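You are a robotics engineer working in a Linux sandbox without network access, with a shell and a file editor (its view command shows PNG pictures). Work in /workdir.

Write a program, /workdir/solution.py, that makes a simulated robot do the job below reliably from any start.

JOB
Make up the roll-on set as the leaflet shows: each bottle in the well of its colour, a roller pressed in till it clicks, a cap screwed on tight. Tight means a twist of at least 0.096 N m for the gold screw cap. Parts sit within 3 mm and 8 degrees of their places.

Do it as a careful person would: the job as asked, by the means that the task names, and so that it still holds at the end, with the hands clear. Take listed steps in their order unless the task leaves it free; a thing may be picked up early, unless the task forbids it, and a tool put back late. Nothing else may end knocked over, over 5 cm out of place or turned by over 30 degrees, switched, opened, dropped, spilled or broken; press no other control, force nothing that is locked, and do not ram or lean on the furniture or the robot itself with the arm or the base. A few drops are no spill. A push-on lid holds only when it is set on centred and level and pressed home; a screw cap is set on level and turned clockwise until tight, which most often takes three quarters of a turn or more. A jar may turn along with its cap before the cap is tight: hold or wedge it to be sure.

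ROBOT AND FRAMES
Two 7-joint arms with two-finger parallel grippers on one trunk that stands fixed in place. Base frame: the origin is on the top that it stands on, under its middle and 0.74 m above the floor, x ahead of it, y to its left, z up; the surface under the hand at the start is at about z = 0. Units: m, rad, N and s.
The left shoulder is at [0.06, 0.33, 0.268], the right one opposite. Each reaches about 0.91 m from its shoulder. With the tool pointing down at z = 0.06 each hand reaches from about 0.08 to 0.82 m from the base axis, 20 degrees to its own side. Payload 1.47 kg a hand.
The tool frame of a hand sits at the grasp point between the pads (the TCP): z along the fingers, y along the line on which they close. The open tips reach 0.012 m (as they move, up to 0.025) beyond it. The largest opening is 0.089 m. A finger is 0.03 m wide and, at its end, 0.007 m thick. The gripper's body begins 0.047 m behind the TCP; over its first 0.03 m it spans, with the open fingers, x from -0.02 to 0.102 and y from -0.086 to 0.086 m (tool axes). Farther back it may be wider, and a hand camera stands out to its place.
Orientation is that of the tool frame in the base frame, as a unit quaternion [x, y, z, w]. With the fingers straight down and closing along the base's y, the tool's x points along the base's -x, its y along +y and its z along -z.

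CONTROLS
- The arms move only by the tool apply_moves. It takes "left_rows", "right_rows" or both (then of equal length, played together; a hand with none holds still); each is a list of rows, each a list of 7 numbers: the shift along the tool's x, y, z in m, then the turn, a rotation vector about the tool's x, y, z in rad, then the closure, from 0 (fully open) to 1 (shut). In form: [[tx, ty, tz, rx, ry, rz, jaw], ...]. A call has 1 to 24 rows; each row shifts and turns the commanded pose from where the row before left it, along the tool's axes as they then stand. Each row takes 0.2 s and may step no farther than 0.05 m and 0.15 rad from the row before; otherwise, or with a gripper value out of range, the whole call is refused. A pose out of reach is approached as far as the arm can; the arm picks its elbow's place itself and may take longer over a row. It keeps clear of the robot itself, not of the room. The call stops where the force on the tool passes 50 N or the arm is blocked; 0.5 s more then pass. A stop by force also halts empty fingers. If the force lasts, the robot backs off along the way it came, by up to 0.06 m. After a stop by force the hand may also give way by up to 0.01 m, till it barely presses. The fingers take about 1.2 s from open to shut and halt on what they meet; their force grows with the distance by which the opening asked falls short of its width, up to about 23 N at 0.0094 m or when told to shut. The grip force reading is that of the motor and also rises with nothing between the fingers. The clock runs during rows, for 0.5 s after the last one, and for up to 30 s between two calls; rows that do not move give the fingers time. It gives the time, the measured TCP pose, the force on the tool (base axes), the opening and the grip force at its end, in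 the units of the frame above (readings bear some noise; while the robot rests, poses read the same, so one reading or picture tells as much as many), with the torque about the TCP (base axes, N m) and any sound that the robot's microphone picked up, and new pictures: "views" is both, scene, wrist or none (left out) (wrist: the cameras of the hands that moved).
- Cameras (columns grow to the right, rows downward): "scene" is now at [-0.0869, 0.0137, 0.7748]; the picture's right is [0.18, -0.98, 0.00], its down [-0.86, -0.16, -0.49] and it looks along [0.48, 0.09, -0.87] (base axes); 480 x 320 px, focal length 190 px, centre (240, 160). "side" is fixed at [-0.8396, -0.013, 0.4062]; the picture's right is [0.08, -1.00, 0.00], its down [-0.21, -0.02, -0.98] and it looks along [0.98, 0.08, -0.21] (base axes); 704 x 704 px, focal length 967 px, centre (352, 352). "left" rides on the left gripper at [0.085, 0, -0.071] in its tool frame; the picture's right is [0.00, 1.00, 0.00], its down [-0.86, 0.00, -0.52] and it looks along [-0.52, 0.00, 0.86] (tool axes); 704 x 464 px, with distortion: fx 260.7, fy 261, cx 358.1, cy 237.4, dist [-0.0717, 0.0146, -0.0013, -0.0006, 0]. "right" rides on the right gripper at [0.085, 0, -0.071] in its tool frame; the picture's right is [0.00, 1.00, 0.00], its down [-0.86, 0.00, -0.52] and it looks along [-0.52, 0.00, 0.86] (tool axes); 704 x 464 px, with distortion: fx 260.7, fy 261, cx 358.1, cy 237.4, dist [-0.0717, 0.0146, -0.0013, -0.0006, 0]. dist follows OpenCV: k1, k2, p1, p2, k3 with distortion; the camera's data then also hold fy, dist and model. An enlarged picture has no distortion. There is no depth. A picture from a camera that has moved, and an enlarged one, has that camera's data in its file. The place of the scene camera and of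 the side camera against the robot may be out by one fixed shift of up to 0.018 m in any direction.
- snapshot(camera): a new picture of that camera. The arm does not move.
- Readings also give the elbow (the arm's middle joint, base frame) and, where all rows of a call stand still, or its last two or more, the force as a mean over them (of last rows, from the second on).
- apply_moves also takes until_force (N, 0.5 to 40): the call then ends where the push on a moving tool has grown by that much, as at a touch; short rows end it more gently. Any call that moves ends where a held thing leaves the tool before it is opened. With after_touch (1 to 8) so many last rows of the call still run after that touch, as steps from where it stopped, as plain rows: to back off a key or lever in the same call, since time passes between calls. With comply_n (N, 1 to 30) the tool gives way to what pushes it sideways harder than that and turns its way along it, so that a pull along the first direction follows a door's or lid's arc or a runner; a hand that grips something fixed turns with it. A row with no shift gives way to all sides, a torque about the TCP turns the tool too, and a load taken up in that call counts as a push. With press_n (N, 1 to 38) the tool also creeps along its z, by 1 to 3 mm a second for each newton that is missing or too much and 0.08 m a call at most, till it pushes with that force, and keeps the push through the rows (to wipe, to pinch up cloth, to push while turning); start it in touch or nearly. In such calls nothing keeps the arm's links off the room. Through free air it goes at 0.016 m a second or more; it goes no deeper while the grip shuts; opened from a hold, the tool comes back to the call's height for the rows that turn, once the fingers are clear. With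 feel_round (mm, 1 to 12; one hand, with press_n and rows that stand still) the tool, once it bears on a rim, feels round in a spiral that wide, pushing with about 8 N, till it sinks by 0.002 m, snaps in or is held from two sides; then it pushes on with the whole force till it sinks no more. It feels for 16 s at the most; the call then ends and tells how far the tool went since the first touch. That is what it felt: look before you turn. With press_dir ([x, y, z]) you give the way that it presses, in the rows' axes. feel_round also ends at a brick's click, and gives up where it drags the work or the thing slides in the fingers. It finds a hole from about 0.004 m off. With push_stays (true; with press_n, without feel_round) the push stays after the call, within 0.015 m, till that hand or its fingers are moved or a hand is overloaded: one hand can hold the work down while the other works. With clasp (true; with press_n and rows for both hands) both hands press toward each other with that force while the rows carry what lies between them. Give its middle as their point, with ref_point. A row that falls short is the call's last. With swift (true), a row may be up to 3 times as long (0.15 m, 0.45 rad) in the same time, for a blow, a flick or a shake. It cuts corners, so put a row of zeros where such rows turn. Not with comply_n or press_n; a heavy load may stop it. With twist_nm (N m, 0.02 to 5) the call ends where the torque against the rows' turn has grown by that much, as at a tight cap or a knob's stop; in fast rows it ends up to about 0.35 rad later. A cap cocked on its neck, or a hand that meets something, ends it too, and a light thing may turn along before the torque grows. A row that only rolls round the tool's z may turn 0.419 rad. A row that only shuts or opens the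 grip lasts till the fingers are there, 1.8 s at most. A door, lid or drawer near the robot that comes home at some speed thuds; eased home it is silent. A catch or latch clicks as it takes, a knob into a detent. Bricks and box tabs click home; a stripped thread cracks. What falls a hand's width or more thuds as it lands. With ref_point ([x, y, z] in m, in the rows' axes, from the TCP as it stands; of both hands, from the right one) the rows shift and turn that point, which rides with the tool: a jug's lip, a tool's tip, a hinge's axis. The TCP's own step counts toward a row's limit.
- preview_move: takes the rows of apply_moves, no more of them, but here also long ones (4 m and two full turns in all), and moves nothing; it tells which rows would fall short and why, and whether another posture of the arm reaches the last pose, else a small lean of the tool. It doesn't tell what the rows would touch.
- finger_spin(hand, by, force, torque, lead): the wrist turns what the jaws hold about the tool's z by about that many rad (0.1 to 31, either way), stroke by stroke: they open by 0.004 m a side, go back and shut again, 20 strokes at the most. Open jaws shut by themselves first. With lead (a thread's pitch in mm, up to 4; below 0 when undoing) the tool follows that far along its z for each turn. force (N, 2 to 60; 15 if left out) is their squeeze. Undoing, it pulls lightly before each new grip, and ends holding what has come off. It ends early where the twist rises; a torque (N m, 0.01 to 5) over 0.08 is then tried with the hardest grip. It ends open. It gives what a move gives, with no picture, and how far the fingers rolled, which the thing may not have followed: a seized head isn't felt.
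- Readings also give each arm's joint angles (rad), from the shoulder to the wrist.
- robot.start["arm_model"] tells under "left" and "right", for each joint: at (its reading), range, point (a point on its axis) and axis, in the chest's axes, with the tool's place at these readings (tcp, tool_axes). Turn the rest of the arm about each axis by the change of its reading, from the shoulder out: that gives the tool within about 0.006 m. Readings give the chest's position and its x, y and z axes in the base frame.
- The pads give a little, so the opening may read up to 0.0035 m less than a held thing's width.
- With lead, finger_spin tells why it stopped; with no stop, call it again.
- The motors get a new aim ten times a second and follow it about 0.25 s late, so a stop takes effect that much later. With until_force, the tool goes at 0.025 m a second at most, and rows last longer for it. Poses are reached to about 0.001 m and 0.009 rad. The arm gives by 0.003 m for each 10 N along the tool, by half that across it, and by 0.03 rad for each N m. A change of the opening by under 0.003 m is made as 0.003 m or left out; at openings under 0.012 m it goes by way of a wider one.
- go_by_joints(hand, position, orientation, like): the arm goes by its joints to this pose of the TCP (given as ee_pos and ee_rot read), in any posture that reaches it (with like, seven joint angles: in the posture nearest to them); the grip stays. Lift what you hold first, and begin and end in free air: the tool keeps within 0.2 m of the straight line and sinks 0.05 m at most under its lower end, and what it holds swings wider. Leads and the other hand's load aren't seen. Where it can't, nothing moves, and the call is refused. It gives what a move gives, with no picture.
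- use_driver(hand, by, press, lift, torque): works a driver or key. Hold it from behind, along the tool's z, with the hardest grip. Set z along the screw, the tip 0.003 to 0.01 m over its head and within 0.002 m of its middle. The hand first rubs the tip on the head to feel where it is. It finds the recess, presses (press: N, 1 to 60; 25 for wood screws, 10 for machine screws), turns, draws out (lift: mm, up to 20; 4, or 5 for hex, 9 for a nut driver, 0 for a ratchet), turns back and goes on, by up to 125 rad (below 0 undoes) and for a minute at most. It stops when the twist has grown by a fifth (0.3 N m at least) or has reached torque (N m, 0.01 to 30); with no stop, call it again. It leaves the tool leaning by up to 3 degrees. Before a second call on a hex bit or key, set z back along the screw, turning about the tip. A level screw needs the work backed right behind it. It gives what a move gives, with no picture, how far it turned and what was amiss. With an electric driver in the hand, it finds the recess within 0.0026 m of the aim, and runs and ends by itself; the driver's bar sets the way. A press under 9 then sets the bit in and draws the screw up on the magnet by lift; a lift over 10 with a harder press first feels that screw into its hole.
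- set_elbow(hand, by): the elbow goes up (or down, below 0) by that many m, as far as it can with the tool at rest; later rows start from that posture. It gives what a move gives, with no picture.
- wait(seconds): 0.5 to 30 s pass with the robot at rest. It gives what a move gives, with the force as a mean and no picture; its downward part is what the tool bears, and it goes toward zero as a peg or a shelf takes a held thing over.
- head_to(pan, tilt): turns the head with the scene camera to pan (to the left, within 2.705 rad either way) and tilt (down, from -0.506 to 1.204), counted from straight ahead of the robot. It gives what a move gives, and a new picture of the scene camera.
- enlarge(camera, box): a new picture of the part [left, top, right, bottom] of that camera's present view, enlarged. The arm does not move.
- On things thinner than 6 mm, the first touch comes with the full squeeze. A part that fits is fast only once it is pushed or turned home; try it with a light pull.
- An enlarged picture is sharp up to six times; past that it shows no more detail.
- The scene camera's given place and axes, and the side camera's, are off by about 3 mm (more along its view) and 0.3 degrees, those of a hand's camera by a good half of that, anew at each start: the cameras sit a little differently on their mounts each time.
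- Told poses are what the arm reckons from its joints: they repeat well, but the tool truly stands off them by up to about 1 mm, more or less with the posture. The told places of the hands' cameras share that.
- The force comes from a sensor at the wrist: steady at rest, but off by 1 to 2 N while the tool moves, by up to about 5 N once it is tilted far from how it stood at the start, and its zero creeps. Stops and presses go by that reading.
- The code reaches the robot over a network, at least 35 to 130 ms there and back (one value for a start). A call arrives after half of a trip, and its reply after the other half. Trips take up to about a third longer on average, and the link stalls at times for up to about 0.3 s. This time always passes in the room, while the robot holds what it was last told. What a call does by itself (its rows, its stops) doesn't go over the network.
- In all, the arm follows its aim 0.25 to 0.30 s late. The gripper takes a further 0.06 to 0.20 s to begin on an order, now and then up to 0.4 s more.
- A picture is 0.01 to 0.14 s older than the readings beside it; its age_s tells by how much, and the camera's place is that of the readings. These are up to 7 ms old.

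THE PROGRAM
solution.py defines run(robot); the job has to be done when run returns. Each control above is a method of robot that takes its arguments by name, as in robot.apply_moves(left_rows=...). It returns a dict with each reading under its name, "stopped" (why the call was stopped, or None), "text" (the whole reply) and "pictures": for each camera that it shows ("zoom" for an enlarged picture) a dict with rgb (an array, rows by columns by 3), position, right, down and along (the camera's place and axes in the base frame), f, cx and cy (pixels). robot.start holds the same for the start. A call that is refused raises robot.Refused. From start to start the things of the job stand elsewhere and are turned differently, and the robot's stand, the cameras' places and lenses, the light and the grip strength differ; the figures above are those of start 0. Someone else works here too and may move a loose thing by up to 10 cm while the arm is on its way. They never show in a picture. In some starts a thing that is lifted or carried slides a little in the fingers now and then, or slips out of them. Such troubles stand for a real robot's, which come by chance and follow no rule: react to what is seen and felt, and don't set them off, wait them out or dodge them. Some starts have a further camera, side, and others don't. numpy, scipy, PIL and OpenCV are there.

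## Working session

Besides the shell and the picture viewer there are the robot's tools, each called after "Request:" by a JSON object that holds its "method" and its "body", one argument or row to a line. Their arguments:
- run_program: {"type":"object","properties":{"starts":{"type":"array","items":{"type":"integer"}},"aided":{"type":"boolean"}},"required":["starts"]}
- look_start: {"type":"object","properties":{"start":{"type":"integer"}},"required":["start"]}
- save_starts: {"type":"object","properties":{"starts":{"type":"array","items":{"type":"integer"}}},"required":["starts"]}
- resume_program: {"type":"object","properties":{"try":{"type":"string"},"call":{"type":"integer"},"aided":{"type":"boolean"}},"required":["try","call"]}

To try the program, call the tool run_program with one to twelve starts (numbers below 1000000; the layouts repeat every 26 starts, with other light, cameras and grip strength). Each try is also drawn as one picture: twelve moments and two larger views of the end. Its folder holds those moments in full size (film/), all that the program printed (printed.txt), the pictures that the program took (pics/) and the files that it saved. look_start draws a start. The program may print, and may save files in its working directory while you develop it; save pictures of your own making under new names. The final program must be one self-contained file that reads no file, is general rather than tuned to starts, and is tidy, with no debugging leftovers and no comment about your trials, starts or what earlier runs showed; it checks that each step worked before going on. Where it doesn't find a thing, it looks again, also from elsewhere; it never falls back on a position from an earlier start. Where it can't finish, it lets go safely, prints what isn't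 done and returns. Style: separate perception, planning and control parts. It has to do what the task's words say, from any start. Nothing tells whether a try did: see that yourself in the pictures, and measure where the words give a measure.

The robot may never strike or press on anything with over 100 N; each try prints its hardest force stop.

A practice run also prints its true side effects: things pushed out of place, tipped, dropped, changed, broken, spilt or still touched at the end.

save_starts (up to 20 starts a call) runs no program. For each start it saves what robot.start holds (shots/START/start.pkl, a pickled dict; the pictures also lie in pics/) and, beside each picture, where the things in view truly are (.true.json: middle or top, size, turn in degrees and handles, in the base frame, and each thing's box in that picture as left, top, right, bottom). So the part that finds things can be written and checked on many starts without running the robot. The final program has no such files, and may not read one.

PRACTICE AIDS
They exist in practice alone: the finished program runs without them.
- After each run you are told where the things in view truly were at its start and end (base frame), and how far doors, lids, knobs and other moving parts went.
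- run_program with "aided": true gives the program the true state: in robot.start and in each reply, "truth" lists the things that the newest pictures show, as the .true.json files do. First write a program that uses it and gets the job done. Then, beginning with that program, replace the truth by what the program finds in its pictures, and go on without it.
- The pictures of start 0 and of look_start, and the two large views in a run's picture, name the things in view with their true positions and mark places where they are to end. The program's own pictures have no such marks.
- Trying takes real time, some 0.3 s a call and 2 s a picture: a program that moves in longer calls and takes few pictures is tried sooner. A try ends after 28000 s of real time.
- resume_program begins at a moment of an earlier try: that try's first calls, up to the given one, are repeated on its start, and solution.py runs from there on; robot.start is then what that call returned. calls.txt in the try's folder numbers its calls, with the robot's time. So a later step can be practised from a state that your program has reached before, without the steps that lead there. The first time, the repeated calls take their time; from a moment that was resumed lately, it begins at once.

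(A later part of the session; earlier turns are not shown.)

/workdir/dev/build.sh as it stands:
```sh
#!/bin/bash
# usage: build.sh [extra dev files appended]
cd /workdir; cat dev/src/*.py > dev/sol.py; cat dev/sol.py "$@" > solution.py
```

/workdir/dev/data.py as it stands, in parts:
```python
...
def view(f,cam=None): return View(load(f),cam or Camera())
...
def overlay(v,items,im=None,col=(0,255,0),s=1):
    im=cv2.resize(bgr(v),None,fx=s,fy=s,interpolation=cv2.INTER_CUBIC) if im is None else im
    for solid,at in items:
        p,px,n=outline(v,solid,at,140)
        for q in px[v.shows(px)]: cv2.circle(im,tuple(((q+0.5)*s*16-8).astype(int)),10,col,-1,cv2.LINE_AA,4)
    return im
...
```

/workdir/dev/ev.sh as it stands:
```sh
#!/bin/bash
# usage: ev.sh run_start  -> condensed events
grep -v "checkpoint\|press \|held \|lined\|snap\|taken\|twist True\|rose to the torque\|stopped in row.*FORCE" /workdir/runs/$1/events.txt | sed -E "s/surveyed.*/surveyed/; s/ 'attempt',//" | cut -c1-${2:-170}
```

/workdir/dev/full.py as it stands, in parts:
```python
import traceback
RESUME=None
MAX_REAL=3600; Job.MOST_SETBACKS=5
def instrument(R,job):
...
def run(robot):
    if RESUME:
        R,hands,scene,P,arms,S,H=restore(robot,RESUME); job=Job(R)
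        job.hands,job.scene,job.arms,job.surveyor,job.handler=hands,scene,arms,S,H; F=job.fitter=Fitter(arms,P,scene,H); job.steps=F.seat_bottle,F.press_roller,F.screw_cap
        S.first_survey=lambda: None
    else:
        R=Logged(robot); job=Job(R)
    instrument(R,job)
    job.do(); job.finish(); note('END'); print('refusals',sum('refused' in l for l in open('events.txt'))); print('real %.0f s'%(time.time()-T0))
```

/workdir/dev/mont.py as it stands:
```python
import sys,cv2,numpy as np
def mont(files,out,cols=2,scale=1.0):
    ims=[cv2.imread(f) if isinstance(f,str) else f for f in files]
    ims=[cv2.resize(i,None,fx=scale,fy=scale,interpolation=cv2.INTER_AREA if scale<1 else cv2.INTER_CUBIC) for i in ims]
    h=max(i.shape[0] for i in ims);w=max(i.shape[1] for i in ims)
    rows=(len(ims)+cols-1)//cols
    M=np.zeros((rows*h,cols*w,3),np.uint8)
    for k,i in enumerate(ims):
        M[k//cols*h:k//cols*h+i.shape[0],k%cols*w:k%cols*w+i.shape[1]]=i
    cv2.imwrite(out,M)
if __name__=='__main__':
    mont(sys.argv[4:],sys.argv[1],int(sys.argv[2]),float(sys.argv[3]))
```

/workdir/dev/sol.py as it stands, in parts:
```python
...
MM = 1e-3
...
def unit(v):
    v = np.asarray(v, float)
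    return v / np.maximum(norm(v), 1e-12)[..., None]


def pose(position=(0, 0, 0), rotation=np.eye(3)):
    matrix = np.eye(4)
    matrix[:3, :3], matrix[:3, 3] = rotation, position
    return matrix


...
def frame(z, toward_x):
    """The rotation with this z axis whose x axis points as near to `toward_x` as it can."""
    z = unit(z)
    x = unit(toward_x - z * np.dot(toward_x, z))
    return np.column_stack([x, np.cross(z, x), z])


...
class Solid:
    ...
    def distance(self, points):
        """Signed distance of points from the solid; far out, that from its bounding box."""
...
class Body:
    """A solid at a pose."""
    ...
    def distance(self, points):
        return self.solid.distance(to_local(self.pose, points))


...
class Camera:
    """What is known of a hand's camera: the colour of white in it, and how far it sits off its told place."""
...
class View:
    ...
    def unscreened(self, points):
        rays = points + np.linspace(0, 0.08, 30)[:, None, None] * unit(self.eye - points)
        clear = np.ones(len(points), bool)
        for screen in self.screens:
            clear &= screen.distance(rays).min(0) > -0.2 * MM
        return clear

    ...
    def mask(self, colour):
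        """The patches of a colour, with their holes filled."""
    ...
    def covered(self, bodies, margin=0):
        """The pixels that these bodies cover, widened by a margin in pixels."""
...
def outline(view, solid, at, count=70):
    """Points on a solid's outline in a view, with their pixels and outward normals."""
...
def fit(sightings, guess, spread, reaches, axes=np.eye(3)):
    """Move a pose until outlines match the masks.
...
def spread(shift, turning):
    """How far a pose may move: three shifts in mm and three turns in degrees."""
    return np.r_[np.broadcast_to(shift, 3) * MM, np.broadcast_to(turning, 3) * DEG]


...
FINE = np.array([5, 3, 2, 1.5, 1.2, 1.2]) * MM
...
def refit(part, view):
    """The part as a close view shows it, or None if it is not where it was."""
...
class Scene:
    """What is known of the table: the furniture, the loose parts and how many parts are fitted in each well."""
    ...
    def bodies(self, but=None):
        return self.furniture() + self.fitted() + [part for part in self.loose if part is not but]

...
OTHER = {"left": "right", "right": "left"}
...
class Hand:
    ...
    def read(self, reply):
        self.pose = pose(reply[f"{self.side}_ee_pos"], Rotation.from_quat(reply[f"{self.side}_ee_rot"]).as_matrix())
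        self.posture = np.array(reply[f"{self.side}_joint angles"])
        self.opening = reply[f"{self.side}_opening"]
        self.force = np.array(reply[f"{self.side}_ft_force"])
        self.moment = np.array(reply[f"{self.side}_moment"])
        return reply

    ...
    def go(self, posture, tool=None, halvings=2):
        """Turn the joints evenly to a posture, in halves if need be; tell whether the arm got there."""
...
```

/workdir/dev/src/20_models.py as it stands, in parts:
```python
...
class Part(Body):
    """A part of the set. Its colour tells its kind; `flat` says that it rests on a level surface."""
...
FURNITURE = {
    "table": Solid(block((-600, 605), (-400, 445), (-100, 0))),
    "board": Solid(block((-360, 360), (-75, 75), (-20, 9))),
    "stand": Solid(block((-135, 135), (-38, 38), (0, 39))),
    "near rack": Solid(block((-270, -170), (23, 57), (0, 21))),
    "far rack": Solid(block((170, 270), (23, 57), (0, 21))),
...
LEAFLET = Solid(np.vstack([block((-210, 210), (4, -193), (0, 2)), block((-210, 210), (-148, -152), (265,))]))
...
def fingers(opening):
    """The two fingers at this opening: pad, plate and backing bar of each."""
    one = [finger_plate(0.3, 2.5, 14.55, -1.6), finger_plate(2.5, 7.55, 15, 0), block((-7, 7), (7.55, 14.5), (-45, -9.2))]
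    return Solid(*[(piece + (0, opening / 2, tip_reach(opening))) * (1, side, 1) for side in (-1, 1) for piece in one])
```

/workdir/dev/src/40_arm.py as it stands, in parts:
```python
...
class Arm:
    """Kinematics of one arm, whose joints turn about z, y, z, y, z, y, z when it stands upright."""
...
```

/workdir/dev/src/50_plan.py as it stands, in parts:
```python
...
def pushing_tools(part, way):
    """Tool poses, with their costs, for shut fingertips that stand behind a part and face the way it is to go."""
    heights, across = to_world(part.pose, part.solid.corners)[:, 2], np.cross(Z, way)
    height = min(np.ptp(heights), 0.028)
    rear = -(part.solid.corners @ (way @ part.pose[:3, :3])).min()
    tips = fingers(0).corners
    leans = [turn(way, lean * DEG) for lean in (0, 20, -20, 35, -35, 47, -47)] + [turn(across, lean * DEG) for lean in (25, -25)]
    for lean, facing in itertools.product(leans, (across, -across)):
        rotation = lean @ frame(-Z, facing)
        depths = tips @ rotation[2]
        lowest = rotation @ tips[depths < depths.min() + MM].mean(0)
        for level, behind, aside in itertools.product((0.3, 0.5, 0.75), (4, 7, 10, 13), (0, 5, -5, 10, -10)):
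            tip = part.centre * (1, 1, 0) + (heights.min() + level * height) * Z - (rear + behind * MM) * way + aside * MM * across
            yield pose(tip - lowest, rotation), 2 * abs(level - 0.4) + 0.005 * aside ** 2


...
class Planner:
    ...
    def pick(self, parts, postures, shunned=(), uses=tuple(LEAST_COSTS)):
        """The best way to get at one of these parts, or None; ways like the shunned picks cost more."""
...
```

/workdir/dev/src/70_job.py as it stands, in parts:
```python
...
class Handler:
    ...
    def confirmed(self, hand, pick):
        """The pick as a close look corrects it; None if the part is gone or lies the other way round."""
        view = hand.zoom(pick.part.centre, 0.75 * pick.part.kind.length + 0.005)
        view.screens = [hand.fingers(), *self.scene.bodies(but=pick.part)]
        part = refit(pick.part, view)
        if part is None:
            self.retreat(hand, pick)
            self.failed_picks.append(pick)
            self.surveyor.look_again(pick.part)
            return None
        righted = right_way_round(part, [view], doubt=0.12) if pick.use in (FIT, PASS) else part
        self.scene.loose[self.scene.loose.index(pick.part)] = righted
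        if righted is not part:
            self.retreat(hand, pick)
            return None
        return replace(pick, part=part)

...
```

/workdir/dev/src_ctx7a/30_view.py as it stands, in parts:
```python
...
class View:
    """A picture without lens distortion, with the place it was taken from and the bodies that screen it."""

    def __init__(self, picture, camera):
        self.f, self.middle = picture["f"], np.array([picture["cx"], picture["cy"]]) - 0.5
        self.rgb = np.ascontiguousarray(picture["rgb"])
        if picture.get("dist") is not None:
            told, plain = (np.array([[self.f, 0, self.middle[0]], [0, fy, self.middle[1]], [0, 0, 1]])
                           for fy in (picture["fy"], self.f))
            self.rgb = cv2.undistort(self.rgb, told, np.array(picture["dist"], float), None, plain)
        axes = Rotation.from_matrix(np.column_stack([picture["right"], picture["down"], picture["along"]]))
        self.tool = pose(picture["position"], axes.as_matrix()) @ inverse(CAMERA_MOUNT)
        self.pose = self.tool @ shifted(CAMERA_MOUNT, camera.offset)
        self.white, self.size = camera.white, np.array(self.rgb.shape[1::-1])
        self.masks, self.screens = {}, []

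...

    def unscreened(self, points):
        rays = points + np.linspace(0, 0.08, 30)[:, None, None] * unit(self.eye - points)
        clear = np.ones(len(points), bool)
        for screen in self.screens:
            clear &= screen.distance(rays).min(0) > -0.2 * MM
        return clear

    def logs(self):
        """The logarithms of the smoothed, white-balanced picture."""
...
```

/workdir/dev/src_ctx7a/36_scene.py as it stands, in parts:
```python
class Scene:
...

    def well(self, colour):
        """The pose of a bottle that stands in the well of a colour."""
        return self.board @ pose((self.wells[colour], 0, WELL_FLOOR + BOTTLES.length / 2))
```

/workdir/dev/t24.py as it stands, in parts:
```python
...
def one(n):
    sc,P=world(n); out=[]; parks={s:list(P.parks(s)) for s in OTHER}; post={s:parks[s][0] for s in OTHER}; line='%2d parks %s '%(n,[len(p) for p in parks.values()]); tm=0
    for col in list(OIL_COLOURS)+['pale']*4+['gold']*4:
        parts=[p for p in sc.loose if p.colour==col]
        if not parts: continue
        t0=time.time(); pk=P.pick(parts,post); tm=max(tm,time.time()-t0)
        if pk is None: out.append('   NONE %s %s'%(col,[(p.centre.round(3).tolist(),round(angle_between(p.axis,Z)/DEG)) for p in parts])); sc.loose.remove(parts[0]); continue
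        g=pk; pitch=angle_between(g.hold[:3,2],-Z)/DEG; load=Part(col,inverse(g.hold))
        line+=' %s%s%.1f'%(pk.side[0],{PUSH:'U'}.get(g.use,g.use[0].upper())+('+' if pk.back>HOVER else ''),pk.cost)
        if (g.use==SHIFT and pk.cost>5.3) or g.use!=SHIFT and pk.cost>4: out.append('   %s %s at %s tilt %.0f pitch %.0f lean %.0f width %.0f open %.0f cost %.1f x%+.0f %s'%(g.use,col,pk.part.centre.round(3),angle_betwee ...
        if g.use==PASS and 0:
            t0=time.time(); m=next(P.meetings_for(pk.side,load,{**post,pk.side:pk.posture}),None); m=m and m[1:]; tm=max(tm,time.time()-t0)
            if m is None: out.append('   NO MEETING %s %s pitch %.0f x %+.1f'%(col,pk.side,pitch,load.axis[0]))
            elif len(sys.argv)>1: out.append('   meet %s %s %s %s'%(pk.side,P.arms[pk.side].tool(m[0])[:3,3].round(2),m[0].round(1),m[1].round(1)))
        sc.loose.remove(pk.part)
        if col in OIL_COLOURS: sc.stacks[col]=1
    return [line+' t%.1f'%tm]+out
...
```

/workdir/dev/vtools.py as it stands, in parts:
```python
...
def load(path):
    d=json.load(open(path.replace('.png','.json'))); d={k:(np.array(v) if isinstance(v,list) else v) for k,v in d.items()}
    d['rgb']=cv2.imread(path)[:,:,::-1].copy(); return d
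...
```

View /tmp/m.png

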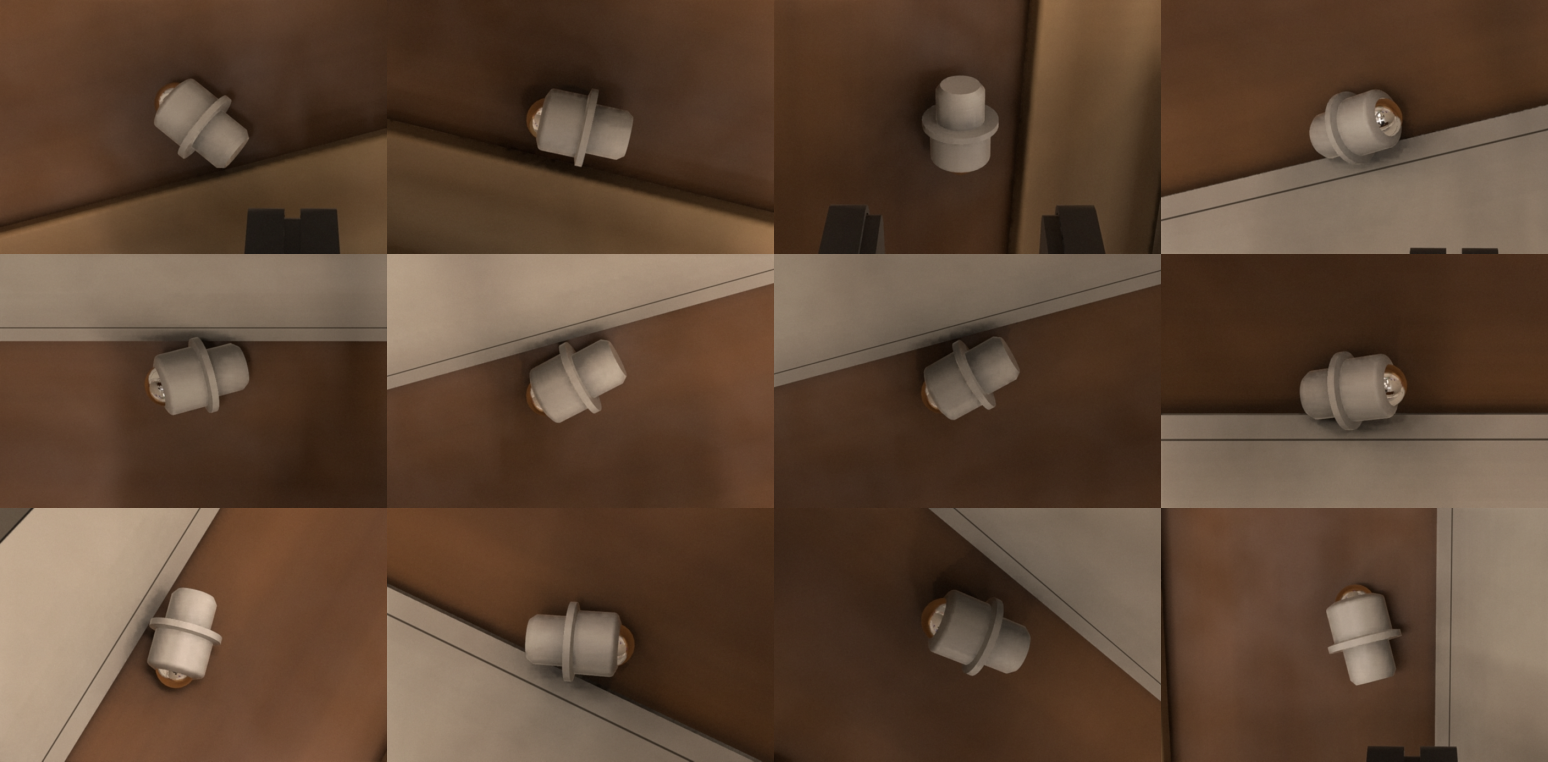

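```bash
cd /workdir/dev; grep -A16 "== start 21" ../layouts.txt | grep "roller\|leaflet\|board"; cat t38.py; cat data.py | head -40; python3 t24.py 20 21 15 11
```

```text
   roll-on board          [0.339, 0.134, 0.011] [0.72, 0.15, 0.021] -135.0 0 
   roll-on set leaflet    [0.472, -0.067, 0.133] [0.42, 0.193, 0.265] -135.0 0 
   roller ball insert     [0.164, -0.135, 0.017] [0.018, 0.018, 0.024] 147.0 100 
   roller ball insert     [0.318, -0.013, 0.009] [0.018, 0.018, 0.024] -104.0 101 
   roller ball insert     [0.4, 0.009, 0.009] [0.018, 0.018, 0.024] 152.0 71 
   roller ball insert     [0.472, 0.401, 0.009] [0.018, 0.018, 0.024] 179.0 101 
from data import *
import os, sol
def stations(d,lo,hi,st):
    out=[]
    for f in sorted(glob.glob(d+'/pics/*.png')):
        n=int(os.path.basename(f).split('_')[0])
        if not lo<=n<=hi or 'scene' in f or 'side' in f: continue
        if 'zoom' not in f:
            s='left' if 'left' in f else 'right'; cam=Camera(st['hands'][s]['white'],st['hands'][s]['offset']); out.append((view(f,cam),[]))
        elif out: out[-1][1].append(view(f,cam))
    return out
def state(d): return pickle.load(open(sorted(glob.glob(d+'/ckpt_*.pkl'),key=lambda f:int(f.split('_')[-1][:-4]))[0],'rb'))
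if __name__=='__main__':
    d='/workdir/runs/'+sys.argv[1]; st=state(d); S=stations(d,int(sys.argv[2]),int(sys.argv[3]),st); colour=sys.argv[4]
    arms=[Arm(st['start']['arm_model'][s],np.array(st['start']['chest position'])) for s in OTHER]
    sc=Scene(arms,0.187); sc.board,sc.wells,sc.leaflet=st['board'],st['wells'],Body('leaflet',LEAFLET,st['leaflet'])
    P=find_parts([colour],S,sc.board,sc.known()); ims=[]
    for p in P:
        views=[min(z,key=lambda v:norm(v.project(p.centre)-v.size/2)) for _,z in S if z]
        print(p.centre.round(3),round(angle_between(p.axis,Z)/DEG),np.round(fit([(v,colour,p.kind.shell) for v in views],p.pose,spread(0.01,0.01),FINE[-1:]).shares,2))
    for v in views:
        im=None
        for p,c in zip(P,((0,255,0),(255,255,0),(255,0,0),(0,255,255),(255,255,255))): im=overlay(v,[(p.kind.shell,p.pose)],im,c)
        ims.append(im)
    mont(ims,'/tmp/m.png',2,0.9)
import sys,glob,json,pickle; sys.path.insert(0,'/workdir/dev')
from sol import *
from vtools import load
from mont import mont
np.set_printoptions(precision=4,suppress=True,linewidth=200)
def folder(n): return [f for f in sorted(glob.glob(f'/workdir/runs/0*_start{n}')) if f.split('/')[-1][:3] in ('009','010','011')][0]
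def survey(n):
    d=folder(n); L=pickle.load(open(d+'/log.pkl','rb'))
    files=[f for f in sorted(glob.glob(d+'/pics/*.png')) if '/000_' not in f]
    assert len(files)==len(L['log']),(len(files),len(L['log']))
    return L['things'],[dict(kind=e[0],side=e[1],file=f,thing=e[3] if len(e)>3 else None) for f,e in zip(files,L['log'])]
def view(f,cam=None): return View(load(f),cam or Camera())
def true_frames(things):
    stand=[t for t in things if 'stand' in t['name']][0]; leaf=[t for t in things if 'leaflet' in t['name']][0]
    B=pose(np.array(stand['centre'])*(1,1,0),turn(Z,45*DEG))
    LR=turn(Z,(leaf['yaw']+180)*DEG); L=pose(np.array(leaf['centre'])*(1,1,0)+LR@(0,0.0965,0),LR)
    return B,L
def bgr(v): return v.rgb[:,:,::-1].copy()

def overlay(v,items,im=None,col=(0,255,0),s=1):
    im=cv2.resize(bgr(v),None,fx=s,fy=s,interpolation=cv2.INTER_CUBIC) if im is None else im
    for solid,at in items:
        p,px,n=outline(v,solid,at,140)
        for q in px[v.shows(px)]: cv2.circle(im,tuple(((q+0.5)*s*16-8).astype(int)),10,col,-1,cv2.LINE_AA,4)
    return im
PAINT={'red':(0,0,255),'green':(0,255,0),'blue':(255,0,0),'purple':(255,0,255),'gold':(0,255,255),'pale':(255,255,255),'black':(90,90,0)}
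def painted(v):
    im=bgr(v)//3
    for c in ('pale','black','gold','red','green','blue','purple'): im[v.mask(c)>0]=PAINT[c]
    return im
20 parks [7, 4]  lS6.4 lS+5.4 lF0.2 rF0.3 rF0.5 lP1.3 lP1.4 rU+8.2 lP1.2 lP2.1 rP3.7 lU9.1 t8.0
   shift red at [ 0.294 -0.167  0.014] tilt 90 pitch 90 lean 0 width 66 open 78 cost 6.4 x+0 
   shift green at [ 0.122 -0.187  0.042] tilt 0 pitch 15 lean 15 width 28 open 40 cost 5.4 x-0 
   push pale at [ 0.075 -0.027  0.009] tilt 100 pitch 87 lean 35 width 0 open 0 cost 8.2 x-0 [0.04  0.069]
   push gold at [ 0.107 -0.252  0.022] tilt 90 pitch 100 lean 35 width 0 open 0 cost 9.1 x-0 [-0.069  0.04 ]
21 parks [7, 2]  rF0.2 lP+3.3 lF0.3 rP2.0 lP1.6 lP1.9 rU9.2 rU10.5 lP1.5 lP1.5 lF+2.2 lP2.6 t13.7
   push pale at [ 0.319 -0.012  0.009] tilt 100 pitch 82 lean 20 width 0 open 0 cost 9.2 x-1 [-0.013 -0.022]
   push pale at [0.4   0.009 0.011] tilt 70 pitch 70 lean 0 width 0 open 0 cost 10.5 x-0 [0.03  0.052]
15 parks [7, 4]  rS4.3 lS+6.8 lP1.7 rS4.4 lP1.9 lP1.9 rP2.9 lU11.0 lP1.2 lP1.9 rP2.2 rS6.5 t8.9
   shift green at [0.131 0.012 0.014] tilt 90 pitch 60 lean 30 width 28 open 40 cost 6.8 x-1 
   push pale at [ 0.341 -0.065  0.009] tilt 100 pitch 98 lean 20 width 0 open 0 cost 11.0 x-0 [-0.049 -0.049]
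   shift gold at [ 0.054 -0.2    0.016] tilt 180 pitch 165 lean 15 width 26 open 38 cost 6.5 x+0 
11 parks [7, 2]  lF0.3 rF0.2 rP1.8 rS6.1 lF0.4 rP1.5 lP1.6 lP3.8 lP1.3 lP1.4 lP3.0 lS5.0 t4.3
   shift purple at [0.523 0.16  0.033] tilt 59 pitch 60 lean 38 width 28 open 40 cost 6.1 x-1 
```

```bash
cd /workdir/dev; cat > t41.py <<'EOF'
from t38 import *
d='/workdir/runs/039_start73'; st=pickle.load(open(d+'/ckpt_292.pkl','rb'))
arms=[Arm(st['start']['arm_model'][s],np.array(st['start']['chest position'])) for s in OTHER]
sc=Scene(arms,0.187); sc.board,sc.wells,sc.leaflet=st['board'],st['wells'],Body('leaflet',LEAFLET,st['leaflet'])
part=[Part(*p) for p in st['loose'] if p[0]=='pale'][0]; print(part.centre,part.axis)
ims=[]
for n,s in ((340,'right'),(430,'left'),(515,'right'),(597,'right')):
    v=view(d+'/pics/%d_zoom.png'%n,Camera(st['hands'][s]['white'],st['hands'][s]['offset']))
    v.screens=[Body('f',fingers(0),v.tool),*sc.bodies()]
    f=fit([(v,'pale',part.kind.shell)],part.pose,spread((2.5,2.5,2),4),FINE); print(n,f.share,(f.pose[:3,3]-part.centre)*1e3, refit(part,v) is not None)
    im=overlay(v,[(part.kind.shell,f.pose)]); p,px,_=outline(v,part.kind.shell,f.pose,140)
    for q in px[~v.unscreened(p)]: cv2.circle(im,tuple(q.astype(int)),3,(0,0,255),-1)
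    c=v.covered([sc.leaflet]); im[c]=im[c]*0.8+(50,0,0)
    ims+=[im,cv2.cvtColor(v.mask('pale'),cv2.COLOR_GRAY2BGR)]
mont(ims,'/tmp/m.png',4,0.55)
EOF
python3 t41.py
```

```text
[0.4001 0.009  0.0093] [0.4853 0.8023 0.3475]
340 0.5725023067074541 [0.9589 0.8142 0.5896] False
430 0.5800222406863357 [ 0.3616 -0.3058  0.8839] False
515 0.53138676540844 [0.6562 0.8936 0.6112] False
597 0.8360985902515873 [ 0.4884 -0.7705  0.6416] True
```

View /tmp/m.png

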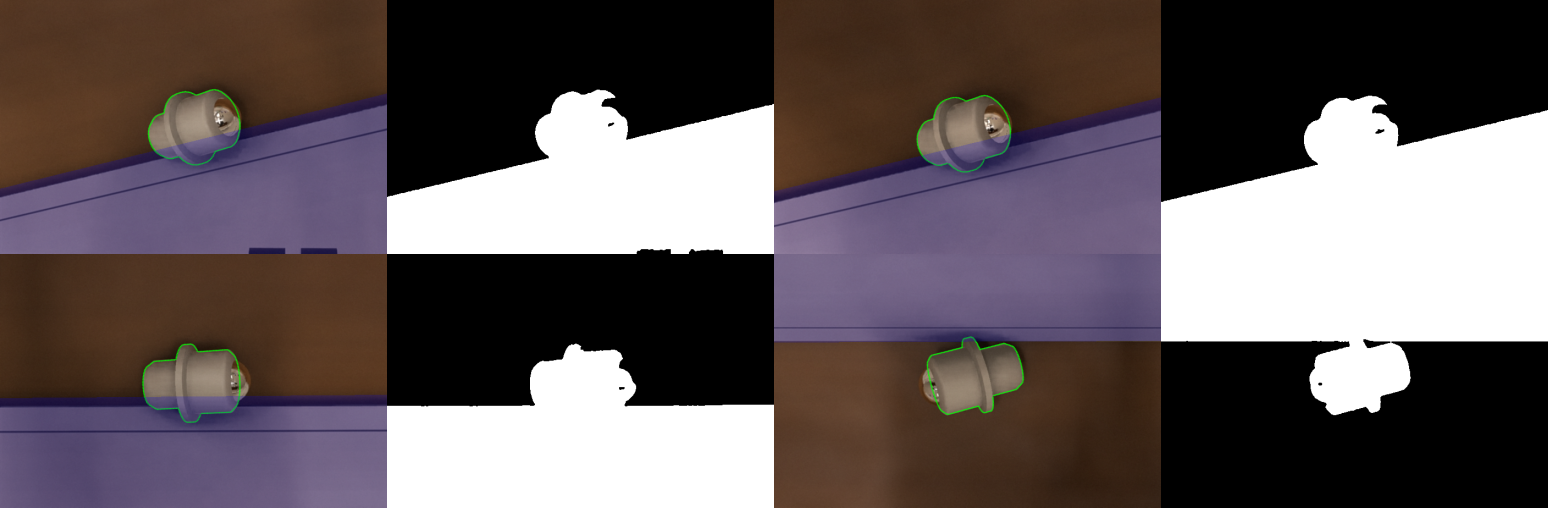

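```bash
cd /workdir/dev; cat > sub.py <<'EOF'
def sub(f,a,b):
    f='/workdir/dev/src/'+f; s=open(f).read(); assert s.count(a)==1,(f,a,s.count(a)); open(f,'w').write(s.replace(a,b))
EOF
python3 - <<'EOF'
from sub import sub
sub('30_view.py','''    """A picture without lens distortion, with the place it was taken from and the bodies that screen it."""
''','''    """A picture without lens distortion, with the place it was taken from.

    An outline is lost where one of the `screens` is before it or one of the like-coloured `backdrops` is behind it.
    """
''')
sub('30_view.py','''self.masks, self.screens = {}, []''','''self.masks, self.screens, self.backdrops = {}, [], []''')
sub('30_view.py','''    def unscreened(self, points):
        rays = points + np.linspace(0, 0.08, 30)[:, None, None] * unit(self.eye - points)
        clear = np.ones(len(points), bool)
        for screen in self.screens:
            clear &= screen.distance(rays).min(0) > -0.2 * MM
        return clear
''','''    def unscreened(self, points):
        rays = np.linspace(0, 0.08, 30)[:, None, None] * unit(self.eye - points)
        clear = np.ones(len(points), bool)
        for bodies, along in ((self.screens, points + rays), (self.backdrops, points - rays)):
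            for body in bodies:
                clear &= body.distance(along).min(0) > -0.2 * MM
        return clear
''')
sub('36_scene.py','''    def well(self, colour):''','''    def backdrops(self, colour):
        """The large bodies against which a part of this colour does not stand out."""
        return [self.leaflet, Body("stand", FURNITURE["stand"], self.board)] if colour == "pale" else []

    def well(self, colour):''')
sub('70_job.py','''        view.screens = [hand.fingers(), *self.scene.bodies(but=pick.part)]
''','''        view.screens = [hand.fingers(), *self.scene.bodies(but=pick.part)]
        view.backdrops = self.scene.backdrops(pick.part.colour)
''')
sub('50_plan.py','''    """Tool poses, with their costs, for shut fingertips that stand behind a part and face the way it is to go."""''',
'''    """Tool poses, with their costs, for shut fingertips that stand behind a part, flat or edgewise to its way."""''')
sub('50_plan.py','''    for lean, facing in itertools.product(leans, (across, -across)):
        rotation = lean @ frame(-Z, facing)
        depths = tips @ rotation[2]
        lowest = rotation @ tips[depths < depths.min() + MM].mean(0)
        for level, behind, aside in itertools.product((0.3, 0.5, 0.75), (4, 7, 10, 13), (0, 5, -5, 10, -10)):
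            tip = part.centre * (1, 1, 0) + (heights.min() + level * height) * Z - (rear + behind * MM) * way + aside * MM * across
            yield pose(tip - lowest, rotation), 2 * abs(level - 0.4) + 0.005 * aside ** 2
''','''    for lean, facing in itertools.product(leans, (across, -across, way, -way)):
        rotation, edgewise = lean @ frame(-Z, facing), abs(facing @ way)
        depths = tips @ rotation[2]
        lowest = rotation @ tips[depths < depths.min() + MM].mean(0)
        for level, behind, aside in itertools.product((0.3, 0.5, 0.75), (4, 7, 10, 13), (0, 5, -5, 10, -10)):
            tip = part.centre * (1, 1, 0) + (heights.min() + level * height) * Z + aside * MM * across
            tip -= (rear + (behind + 6 * edgewise) * MM) * way
            yield pose(tip - lowest, rotation), 15 * (level - 0.35) ** 2 + 0.005 * (1 + 3 * edgewise) * aside ** 2 + 0.5 * edgewise
''')
EOF
./build.sh; sed -i "s/v.screens=\[Body('f',fingers(0),v.tool),\*sc.bodies()\]/&; v.backdrops=sc.backdrops('pale')/" t41.py; python3 t41.py
sed -i "s/'   %s %s at %s tilt/'   z%.0f e%.0f %s %s at %s tilt/; s/x%+.0f %s'%(g.use,col/x%+.0f %s'%(to_world(pk.tool,fingers(0).corners)[:,2].min()*1e3,abs(pk.tool[:3,0]@unit(pk.shove)),g.use,col/" t24.py; export OMP_NUM_THREADS=1 OPENBLAS_NUM_THREADS=1; python3 t24.py | grep "push\|NONE\|U"
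```

```text
[0.4001 0.009  0.0093] [0.4853 0.8023 0.3475]
340 0.8599347997637613 [0.9515 0.7693 0.5084] True
430 0.8747397593691285 [ 0.3531 -0.3615  0.7689] True
515 0.8233198776135807 [0.6617 0.8851 0.587 ] True
597 0.8783257917794453 [ 0.4884 -0.7705  0.6416] True
 0 parks [7, 2]  rP1.7 rF0.3 lF0.4 rP1.5 lP1.7 lP1.9 lS5.6 lU8.4 lP1.3 lP1.4 lP1.5 rP+2.2 t9.9
   z5 e0 push pale at [ 0.168 -0.157  0.009] tilt 100 pitch 101 lean 20 width 0 open 0 cost 8.4 x-0 [-0.039 -0.039]
 1 parks [7, 2]  rF0.2 rF0.2 lF0.3 lF0.3 lP1.4 rS4.7 rS5.7 lU8.0 lP1.4 lP1.8 rP3.5 rS5.6 t4.6
   z18 e0 push pale at [0.448 0.258 0.018] tilt 100 pitch 116 lean 20 width 0 open 0 cost 8.0 x+1 [ 0.048 -0.028]
 3 parks [7, 2]  rF0.2 rF0.4 lP2.0 rP1.7 rP2.5 rP3.0 rS4.6 lU9.4 lP1.2 lP1.6 lP3.1 lS5.3 t3.6
   z22 e0 push pale at [0.512 0.321 0.018] tilt 101 pitch 109 lean 20 width 0 open 0 cost 9.4 x+0 [-0.016 -0.058]
 5 parks [7, 4]  rP1.3 lP4.7 lF0.3 lP1.3 lP2.0 lP3.6 lS5.5 rU7.2 lP1.2 lP1.4 rP1.6 rP3.6 t7.7
   z14 e0 push pale at [ 0.109 -0.107  0.018] tilt 101 pitch 94 lean 20 width 0 open 0 cost 7.2 x-0 [-0.022  0.039]
12 parks [7, 4]  rF0.3 lP1.7 lP2.0 rP1.3 lP1.5 lP1.9 lP2.5 rU7.6 lP1.3 lP1.5 rP3.7 rS5.3 t5.3
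   z18 e0 push pale at [ 0.22  -0.033  0.018] tilt 101 pitch 103 lean 20 width 0 open 0 cost 7.6 x+0 [-0.04   0.069]
13 parks [7, 2]  lP2.0 rF0.3 lP1.5 lF0.2 rP1.8 lP1.9 lP3.6 lU8.7 rP1.3 rP2.4 lP2.5 lP3.3 t9.6
   z14 e0 push pale at [0.197 0.009 0.018] tilt 100 pitch 97 lean 20 width 0 open 0 cost 8.7 x-0 [-0.017 -0.063]
15 parks [7, 4]  rS4.3 lS+6.8 lP1.7 rS4.4 lP1.9 lP1.9 rP2.9 lU10.8 lP1.2 lP1.9 rP2.2 rS6.5 t11.2
   z5 e1 push pale at [ 0.341 -0.065  0.009] tilt 100 pitch 100 lean 0 width 0 open 0 cost 10.8 x-1 [-0.049 -0.049]
   NONE gold [([0.058, 0.018, 0.013], 90)]
20 parks [7, 4]  lS6.4 lS+5.4 lF0.2 rF0.3 rF0.5 lP1.3 lP1.4 rU+8.3 lP1.2 lP2.1 rP3.7 rU8.7 t5.0
   z9 e0 push pale at [ 0.075 -0.027  0.009] tilt 100 pitch 87 lean 35 width 0 open 0 cost 8.3 x-0 [0.04  0.069]
   z16 e1 push gold at [ 0.107 -0.252  0.022] tilt 90 pitch 100 lean 35 width 0 open 0 cost 8.7 x-1 [-0.069  0.04 ]
21 parks [7, 2]  rF0.2 lP+3.3 lF0.3 rP2.0 lP1.6 lP1.9 lU9.3 rU11.1 lP1.5 lP1.5 lF+2.2 lP2.6 t11.6
   z5 e0 push pale at [ 0.319 -0.012  0.009] tilt 100 pitch 119 lean 20 width 0 open 0 cost 9.3 x+1 [-0.013 -0.022]
   z11 e0 push pale at [0.4   0.009 0.011] tilt 70 pitch 70 lean 0 width 0 open 0 cost 11.1 x+0 [-0.018 -0.018]
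```

```bash
cd /workdir/dev; python3 - <<'EOF'
s=open('full.py').read()
s=s.replace("RESUME=None\n","RESUMES={469:'039_start73/ckpt_292',942:'039_start72/ckpt_503'}\n")
s=s.replace("    if RESUME:\n","    RESUME=next((p for t,p in RESUMES.items() if abs(t-robot.start['time'])<3),None)\n    if RESUME:\n")
open('full.py','w').write(s)
EOF
./build.sh dev/log.py dev/full.py
```

```text
(no output)
```

Request:
{"method": "resume_program", "body": {
  "try": "039_start72",
  "call": 503,
  "aided": true
}}

```text
start 72: the program crashed; ended at 946 s after 0 calls; force stops 0; side effects: none; picture: runs/043_start72/film.png
truly, at the start (base frame, m): purple roll-on bottle middle [0.293, -0.117, 0.033], turned 43.0 degrees; blue roll-on bottle middle [0.482, 0.262, 0.042], turned -133.0 degrees; green roll-on bottle middle [0.122, -0.187, 0.042], turned 34.0 degrees; red roll-on bottle middle [0.294, -0.167, 0.014], turned 55.0 degrees; roller ball insert middle [0.452, 0.029, 0.008], turned -9.0 degrees; roller ball insert middle [0.285, 0.152, 0.009], turned 22.0 degrees; roller ball insert middle [0.141, -0.078, 0.024], turned -135.0 degrees; gold screw cap middle [0.251, 0.267, 0.013], turned -37.0 degrees; gold screw cap middle [0.522, 0.391, 0.013], turned -117.0 degrees; gold screw cap middle [0.061, -0.196, 0.022], turned 8.0 degrees; gold screw cap middle [0.107, -0.253, 0.022], turned 134.0 degrees; marble oil stand middle [0.304, 0.028, 0.024], turned -135.0 degrees; roll-on board middle [0.304, 0.028, 0.011], turned -135.0 degrees; roll-on set leaflet middle [0.541, -0.086, 0.133], turned -141.0 degrees
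truly, at the end (base frame, m): purple roll-on bottle middle [0.372, 0.096, 0.052], turned 135.0 degrees; blue roll-on bottle middle [0.327, 0.051, 0.052], turned -135.0 degrees; green roll-on bottle middle [0.282, 0.006, 0.052], turned -47.0 degrees; red roll-on bottle middle [0.236, -0.04, 0.052], turned 133.0 degrees; roller ball insert middle [0.327, 0.051, 0.088], turned 169.0 degrees; roller ball insert middle [0.081, 0.032, 0.008], turned 73.0 degrees; gold screw cap middle [0.282, 0.006, 0.09], turned -169.0 degrees; gold screw cap middle [0.236, -0.04, 0.09], turned -9.0 degrees; gold screw cap middle [0.061, -0.196, 0.022], turned 8.0 degrees; gold screw cap middle [0.107, -0.253, 0.022], turned 134.0 degrees; marble oil stand middle [0.304, 0.028, 0.024], turned -135.0 degrees; roll-on board middle [0.304, 0.028, 0.011], turned -135.0 degrees; roll-on set leaflet middle [0.541, -0.086, 0.133], turned -141.0 degrees
Traceback (most recent call last):
  File "solution.py", line 2164, in run
    R=Logged(robot); job=Job(R)
                         ~~~^^^
  File "solution.py", line 1986, in __init__
    self.hands = {side: Hand(robot, side) for side in OTHER}
                        ~~~~^^^^^^^^^^^^^
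  File "solution.py", line 1396, in __init__
    self.lens = robot.start["pictures"][side]
                ~~~~~~~~~~~~~~~~~~~~~~~^^^^^^
KeyError: 'left'
```

Request:
{"method": "resume_program", "body": {
  "try": "039_start73",
  "call": 292,
  "aided": true
}}

```text
start 73: the program ran to its end; ended at 1119 s after 250 calls; force stops 0; side effects: none; picture: runs/044_start73/film.png
truly, at the start (base frame, m): purple roll-on bottle middle [0.53, 0.168, 0.014], turned -107.0 degrees; blue roll-on bottle middle [0.552, 0.29, 0.042], turned -155.0 degrees; green roll-on bottle middle [0.098, 0.076, 0.014], turned -130.0 degrees; red roll-on bottle middle [0.254, -0.026, 0.042], turned -134.0 degrees; roller ball insert middle [0.4, 0.009, 0.009], turned 152.0 degrees; roller ball insert middle [0.472, 0.401, 0.009], turned 179.0 degrees; roller ball insert middle [0.318, -0.013, 0.009], turned -104.0 degrees; roller ball insert middle [0.164, -0.135, 0.017], turned 147.0 degrees; gold screw cap middle [0.4, 0.431, 0.013], turned 140.0 degrees; gold screw cap middle [0.645, 0.362, 0.013], turned 46.0 degrees; gold screw cap middle [0.085, -0.071, 0.025], turned -135.0 degrees; gold screw cap middle [0.106, -0.106, 0.022], turned -47.0 degrees; roll-on set leaflet middle [0.472, -0.067, 0.133], turned -135.0 degrees; marble oil stand middle [0.339, 0.134, 0.024], turned -135.0 degrees; roll-on board middle [0.339, 0.134, 0.011], turned -135.0 degrees
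truly, at the end (base frame, m): purple roll-on bottle middle [0.408, 0.202, 0.052], turned 133.0 degrees; blue roll-on bottle middle [0.362, 0.157, 0.052], turned -137.0 degrees; green roll-on bottle middle [0.317, 0.112, 0.052], turned 133.0 degrees; red roll-on bottle middle [0.272, 0.066, 0.052], turned -137.0 degrees; roller ball insert middle [0.406, 0.019, 0.009], turned 155.0 degrees; roller ball insert middle [0.317, 0.112, 0.088], turned -50.0 degrees; roller ball insert middle [0.408, 0.202, 0.088], turned -36.0 degrees; roller ball insert middle [0.272, 0.066, 0.088], turned -95.0 degrees; gold screw cap middle [0.272, 0.066, 0.09], turned -87.0 degrees; gold screw cap middle [0.362, 0.157, 0.09], turned -117.0 degrees; gold screw cap middle [0.408, 0.202, 0.09], turned 118.0 degrees; gold screw cap middle [0.317, 0.112, 0.09], turned -136.0 degrees; roll-on set leaflet middle [0.472, -0.067, 0.133], turned -135.0 degrees; marble oil stand middle [0.34, 0.134, 0.024], turned -135.0 degrees; roll-on board middle [0.34, 0.134, 0.011], turned -135.0 degrees
The set is made up.
refusals 7
real 1555 s
```

```bash
cd /workdir; dev/ev.sh 044_start73 190 | grep -v "HEAD\|refused" | head -40; ls runs/044_start73/film | tail -4
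```

```text
#292 t0 r619 STEP press_roller purple
#292 t0 r622  pick pale roller right push [0.4   0.009 0.009] tilt 70 flat 0 cost 10.5 open 0 pitch 45 lean 25 back 0.08 [0.03  0.052 0.   ]
#313 t500 r662 surveyed
#313 t500 r674  pick pale roller left push [ 0.326 -0.004  0.009] tilt 100 flat 1 cost 9.2 open 0 pitch 96 lean 20 back 0.08 [-0.02  -0.035  0.   ]
#339 t556 r748 surveyed
#339 t556 r763  pick pale roller left push [ 0.305 -0.027  0.009] tilt 100 flat 1 cost 8.6 open 0 pitch 95 lean 20 back 0.08 [0.026 0.015 0.   ]
#361 t608 r823 surveyed
#361 t608 r823  pick pale roller left pass [ 0.32  -0.011  0.009] tilt 100 flat 1 cost 2.8 open 22 pitch 90 lean 18 back 0.08 
#396 t674 r929 STEP screw_cap red
#396 t674 r929  pick gold cap left pass [0.401 0.431 0.013] tilt 90 flat 1 cost 1.5 open 38 pitch 90 lean 0 back 0.08 
#427 t781 r1129    spin 12.479 [ 0.4  1.1 -7.7]
#433 t788 r1141 STEP screw_cap green
#433 t788 r1142  pick gold cap left pass [ 0.106 -0.106  0.022] tilt 90 flat 1 cost 1.5 open 38 pitch 90 lean 0 back 0.08 
#466 t897 r1281    spin 12.217 [ 0.5  0.9 -7.2]
#472 t903 r1288 STEP screw_cap blue
#472 t903 r1289  pick gold cap left pass [0.645 0.361 0.013] tilt 90 flat 1 cost 2.6 open 38 pitch 90 lean 15 back 0.08 
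#505 t1018 r1419    spin 12.531 [-0.1  1.1 -8.7]
#510 t1023 r1428 STEP screw_cap purple
#510 t1023 r1428  pick gold cap right fit [ 0.085 -0.071  0.025] tilt 0 flat 1 cost 2.7 open 33 pitch 0 lean 0 back 0.16 
#529 t1108 r1541    spin 12.182 [ -0.    1.4 -17.3]
#535 t1118 r1555 END
08_611s.png
09_781s.png
10_945s.png
11_1119s.png
```

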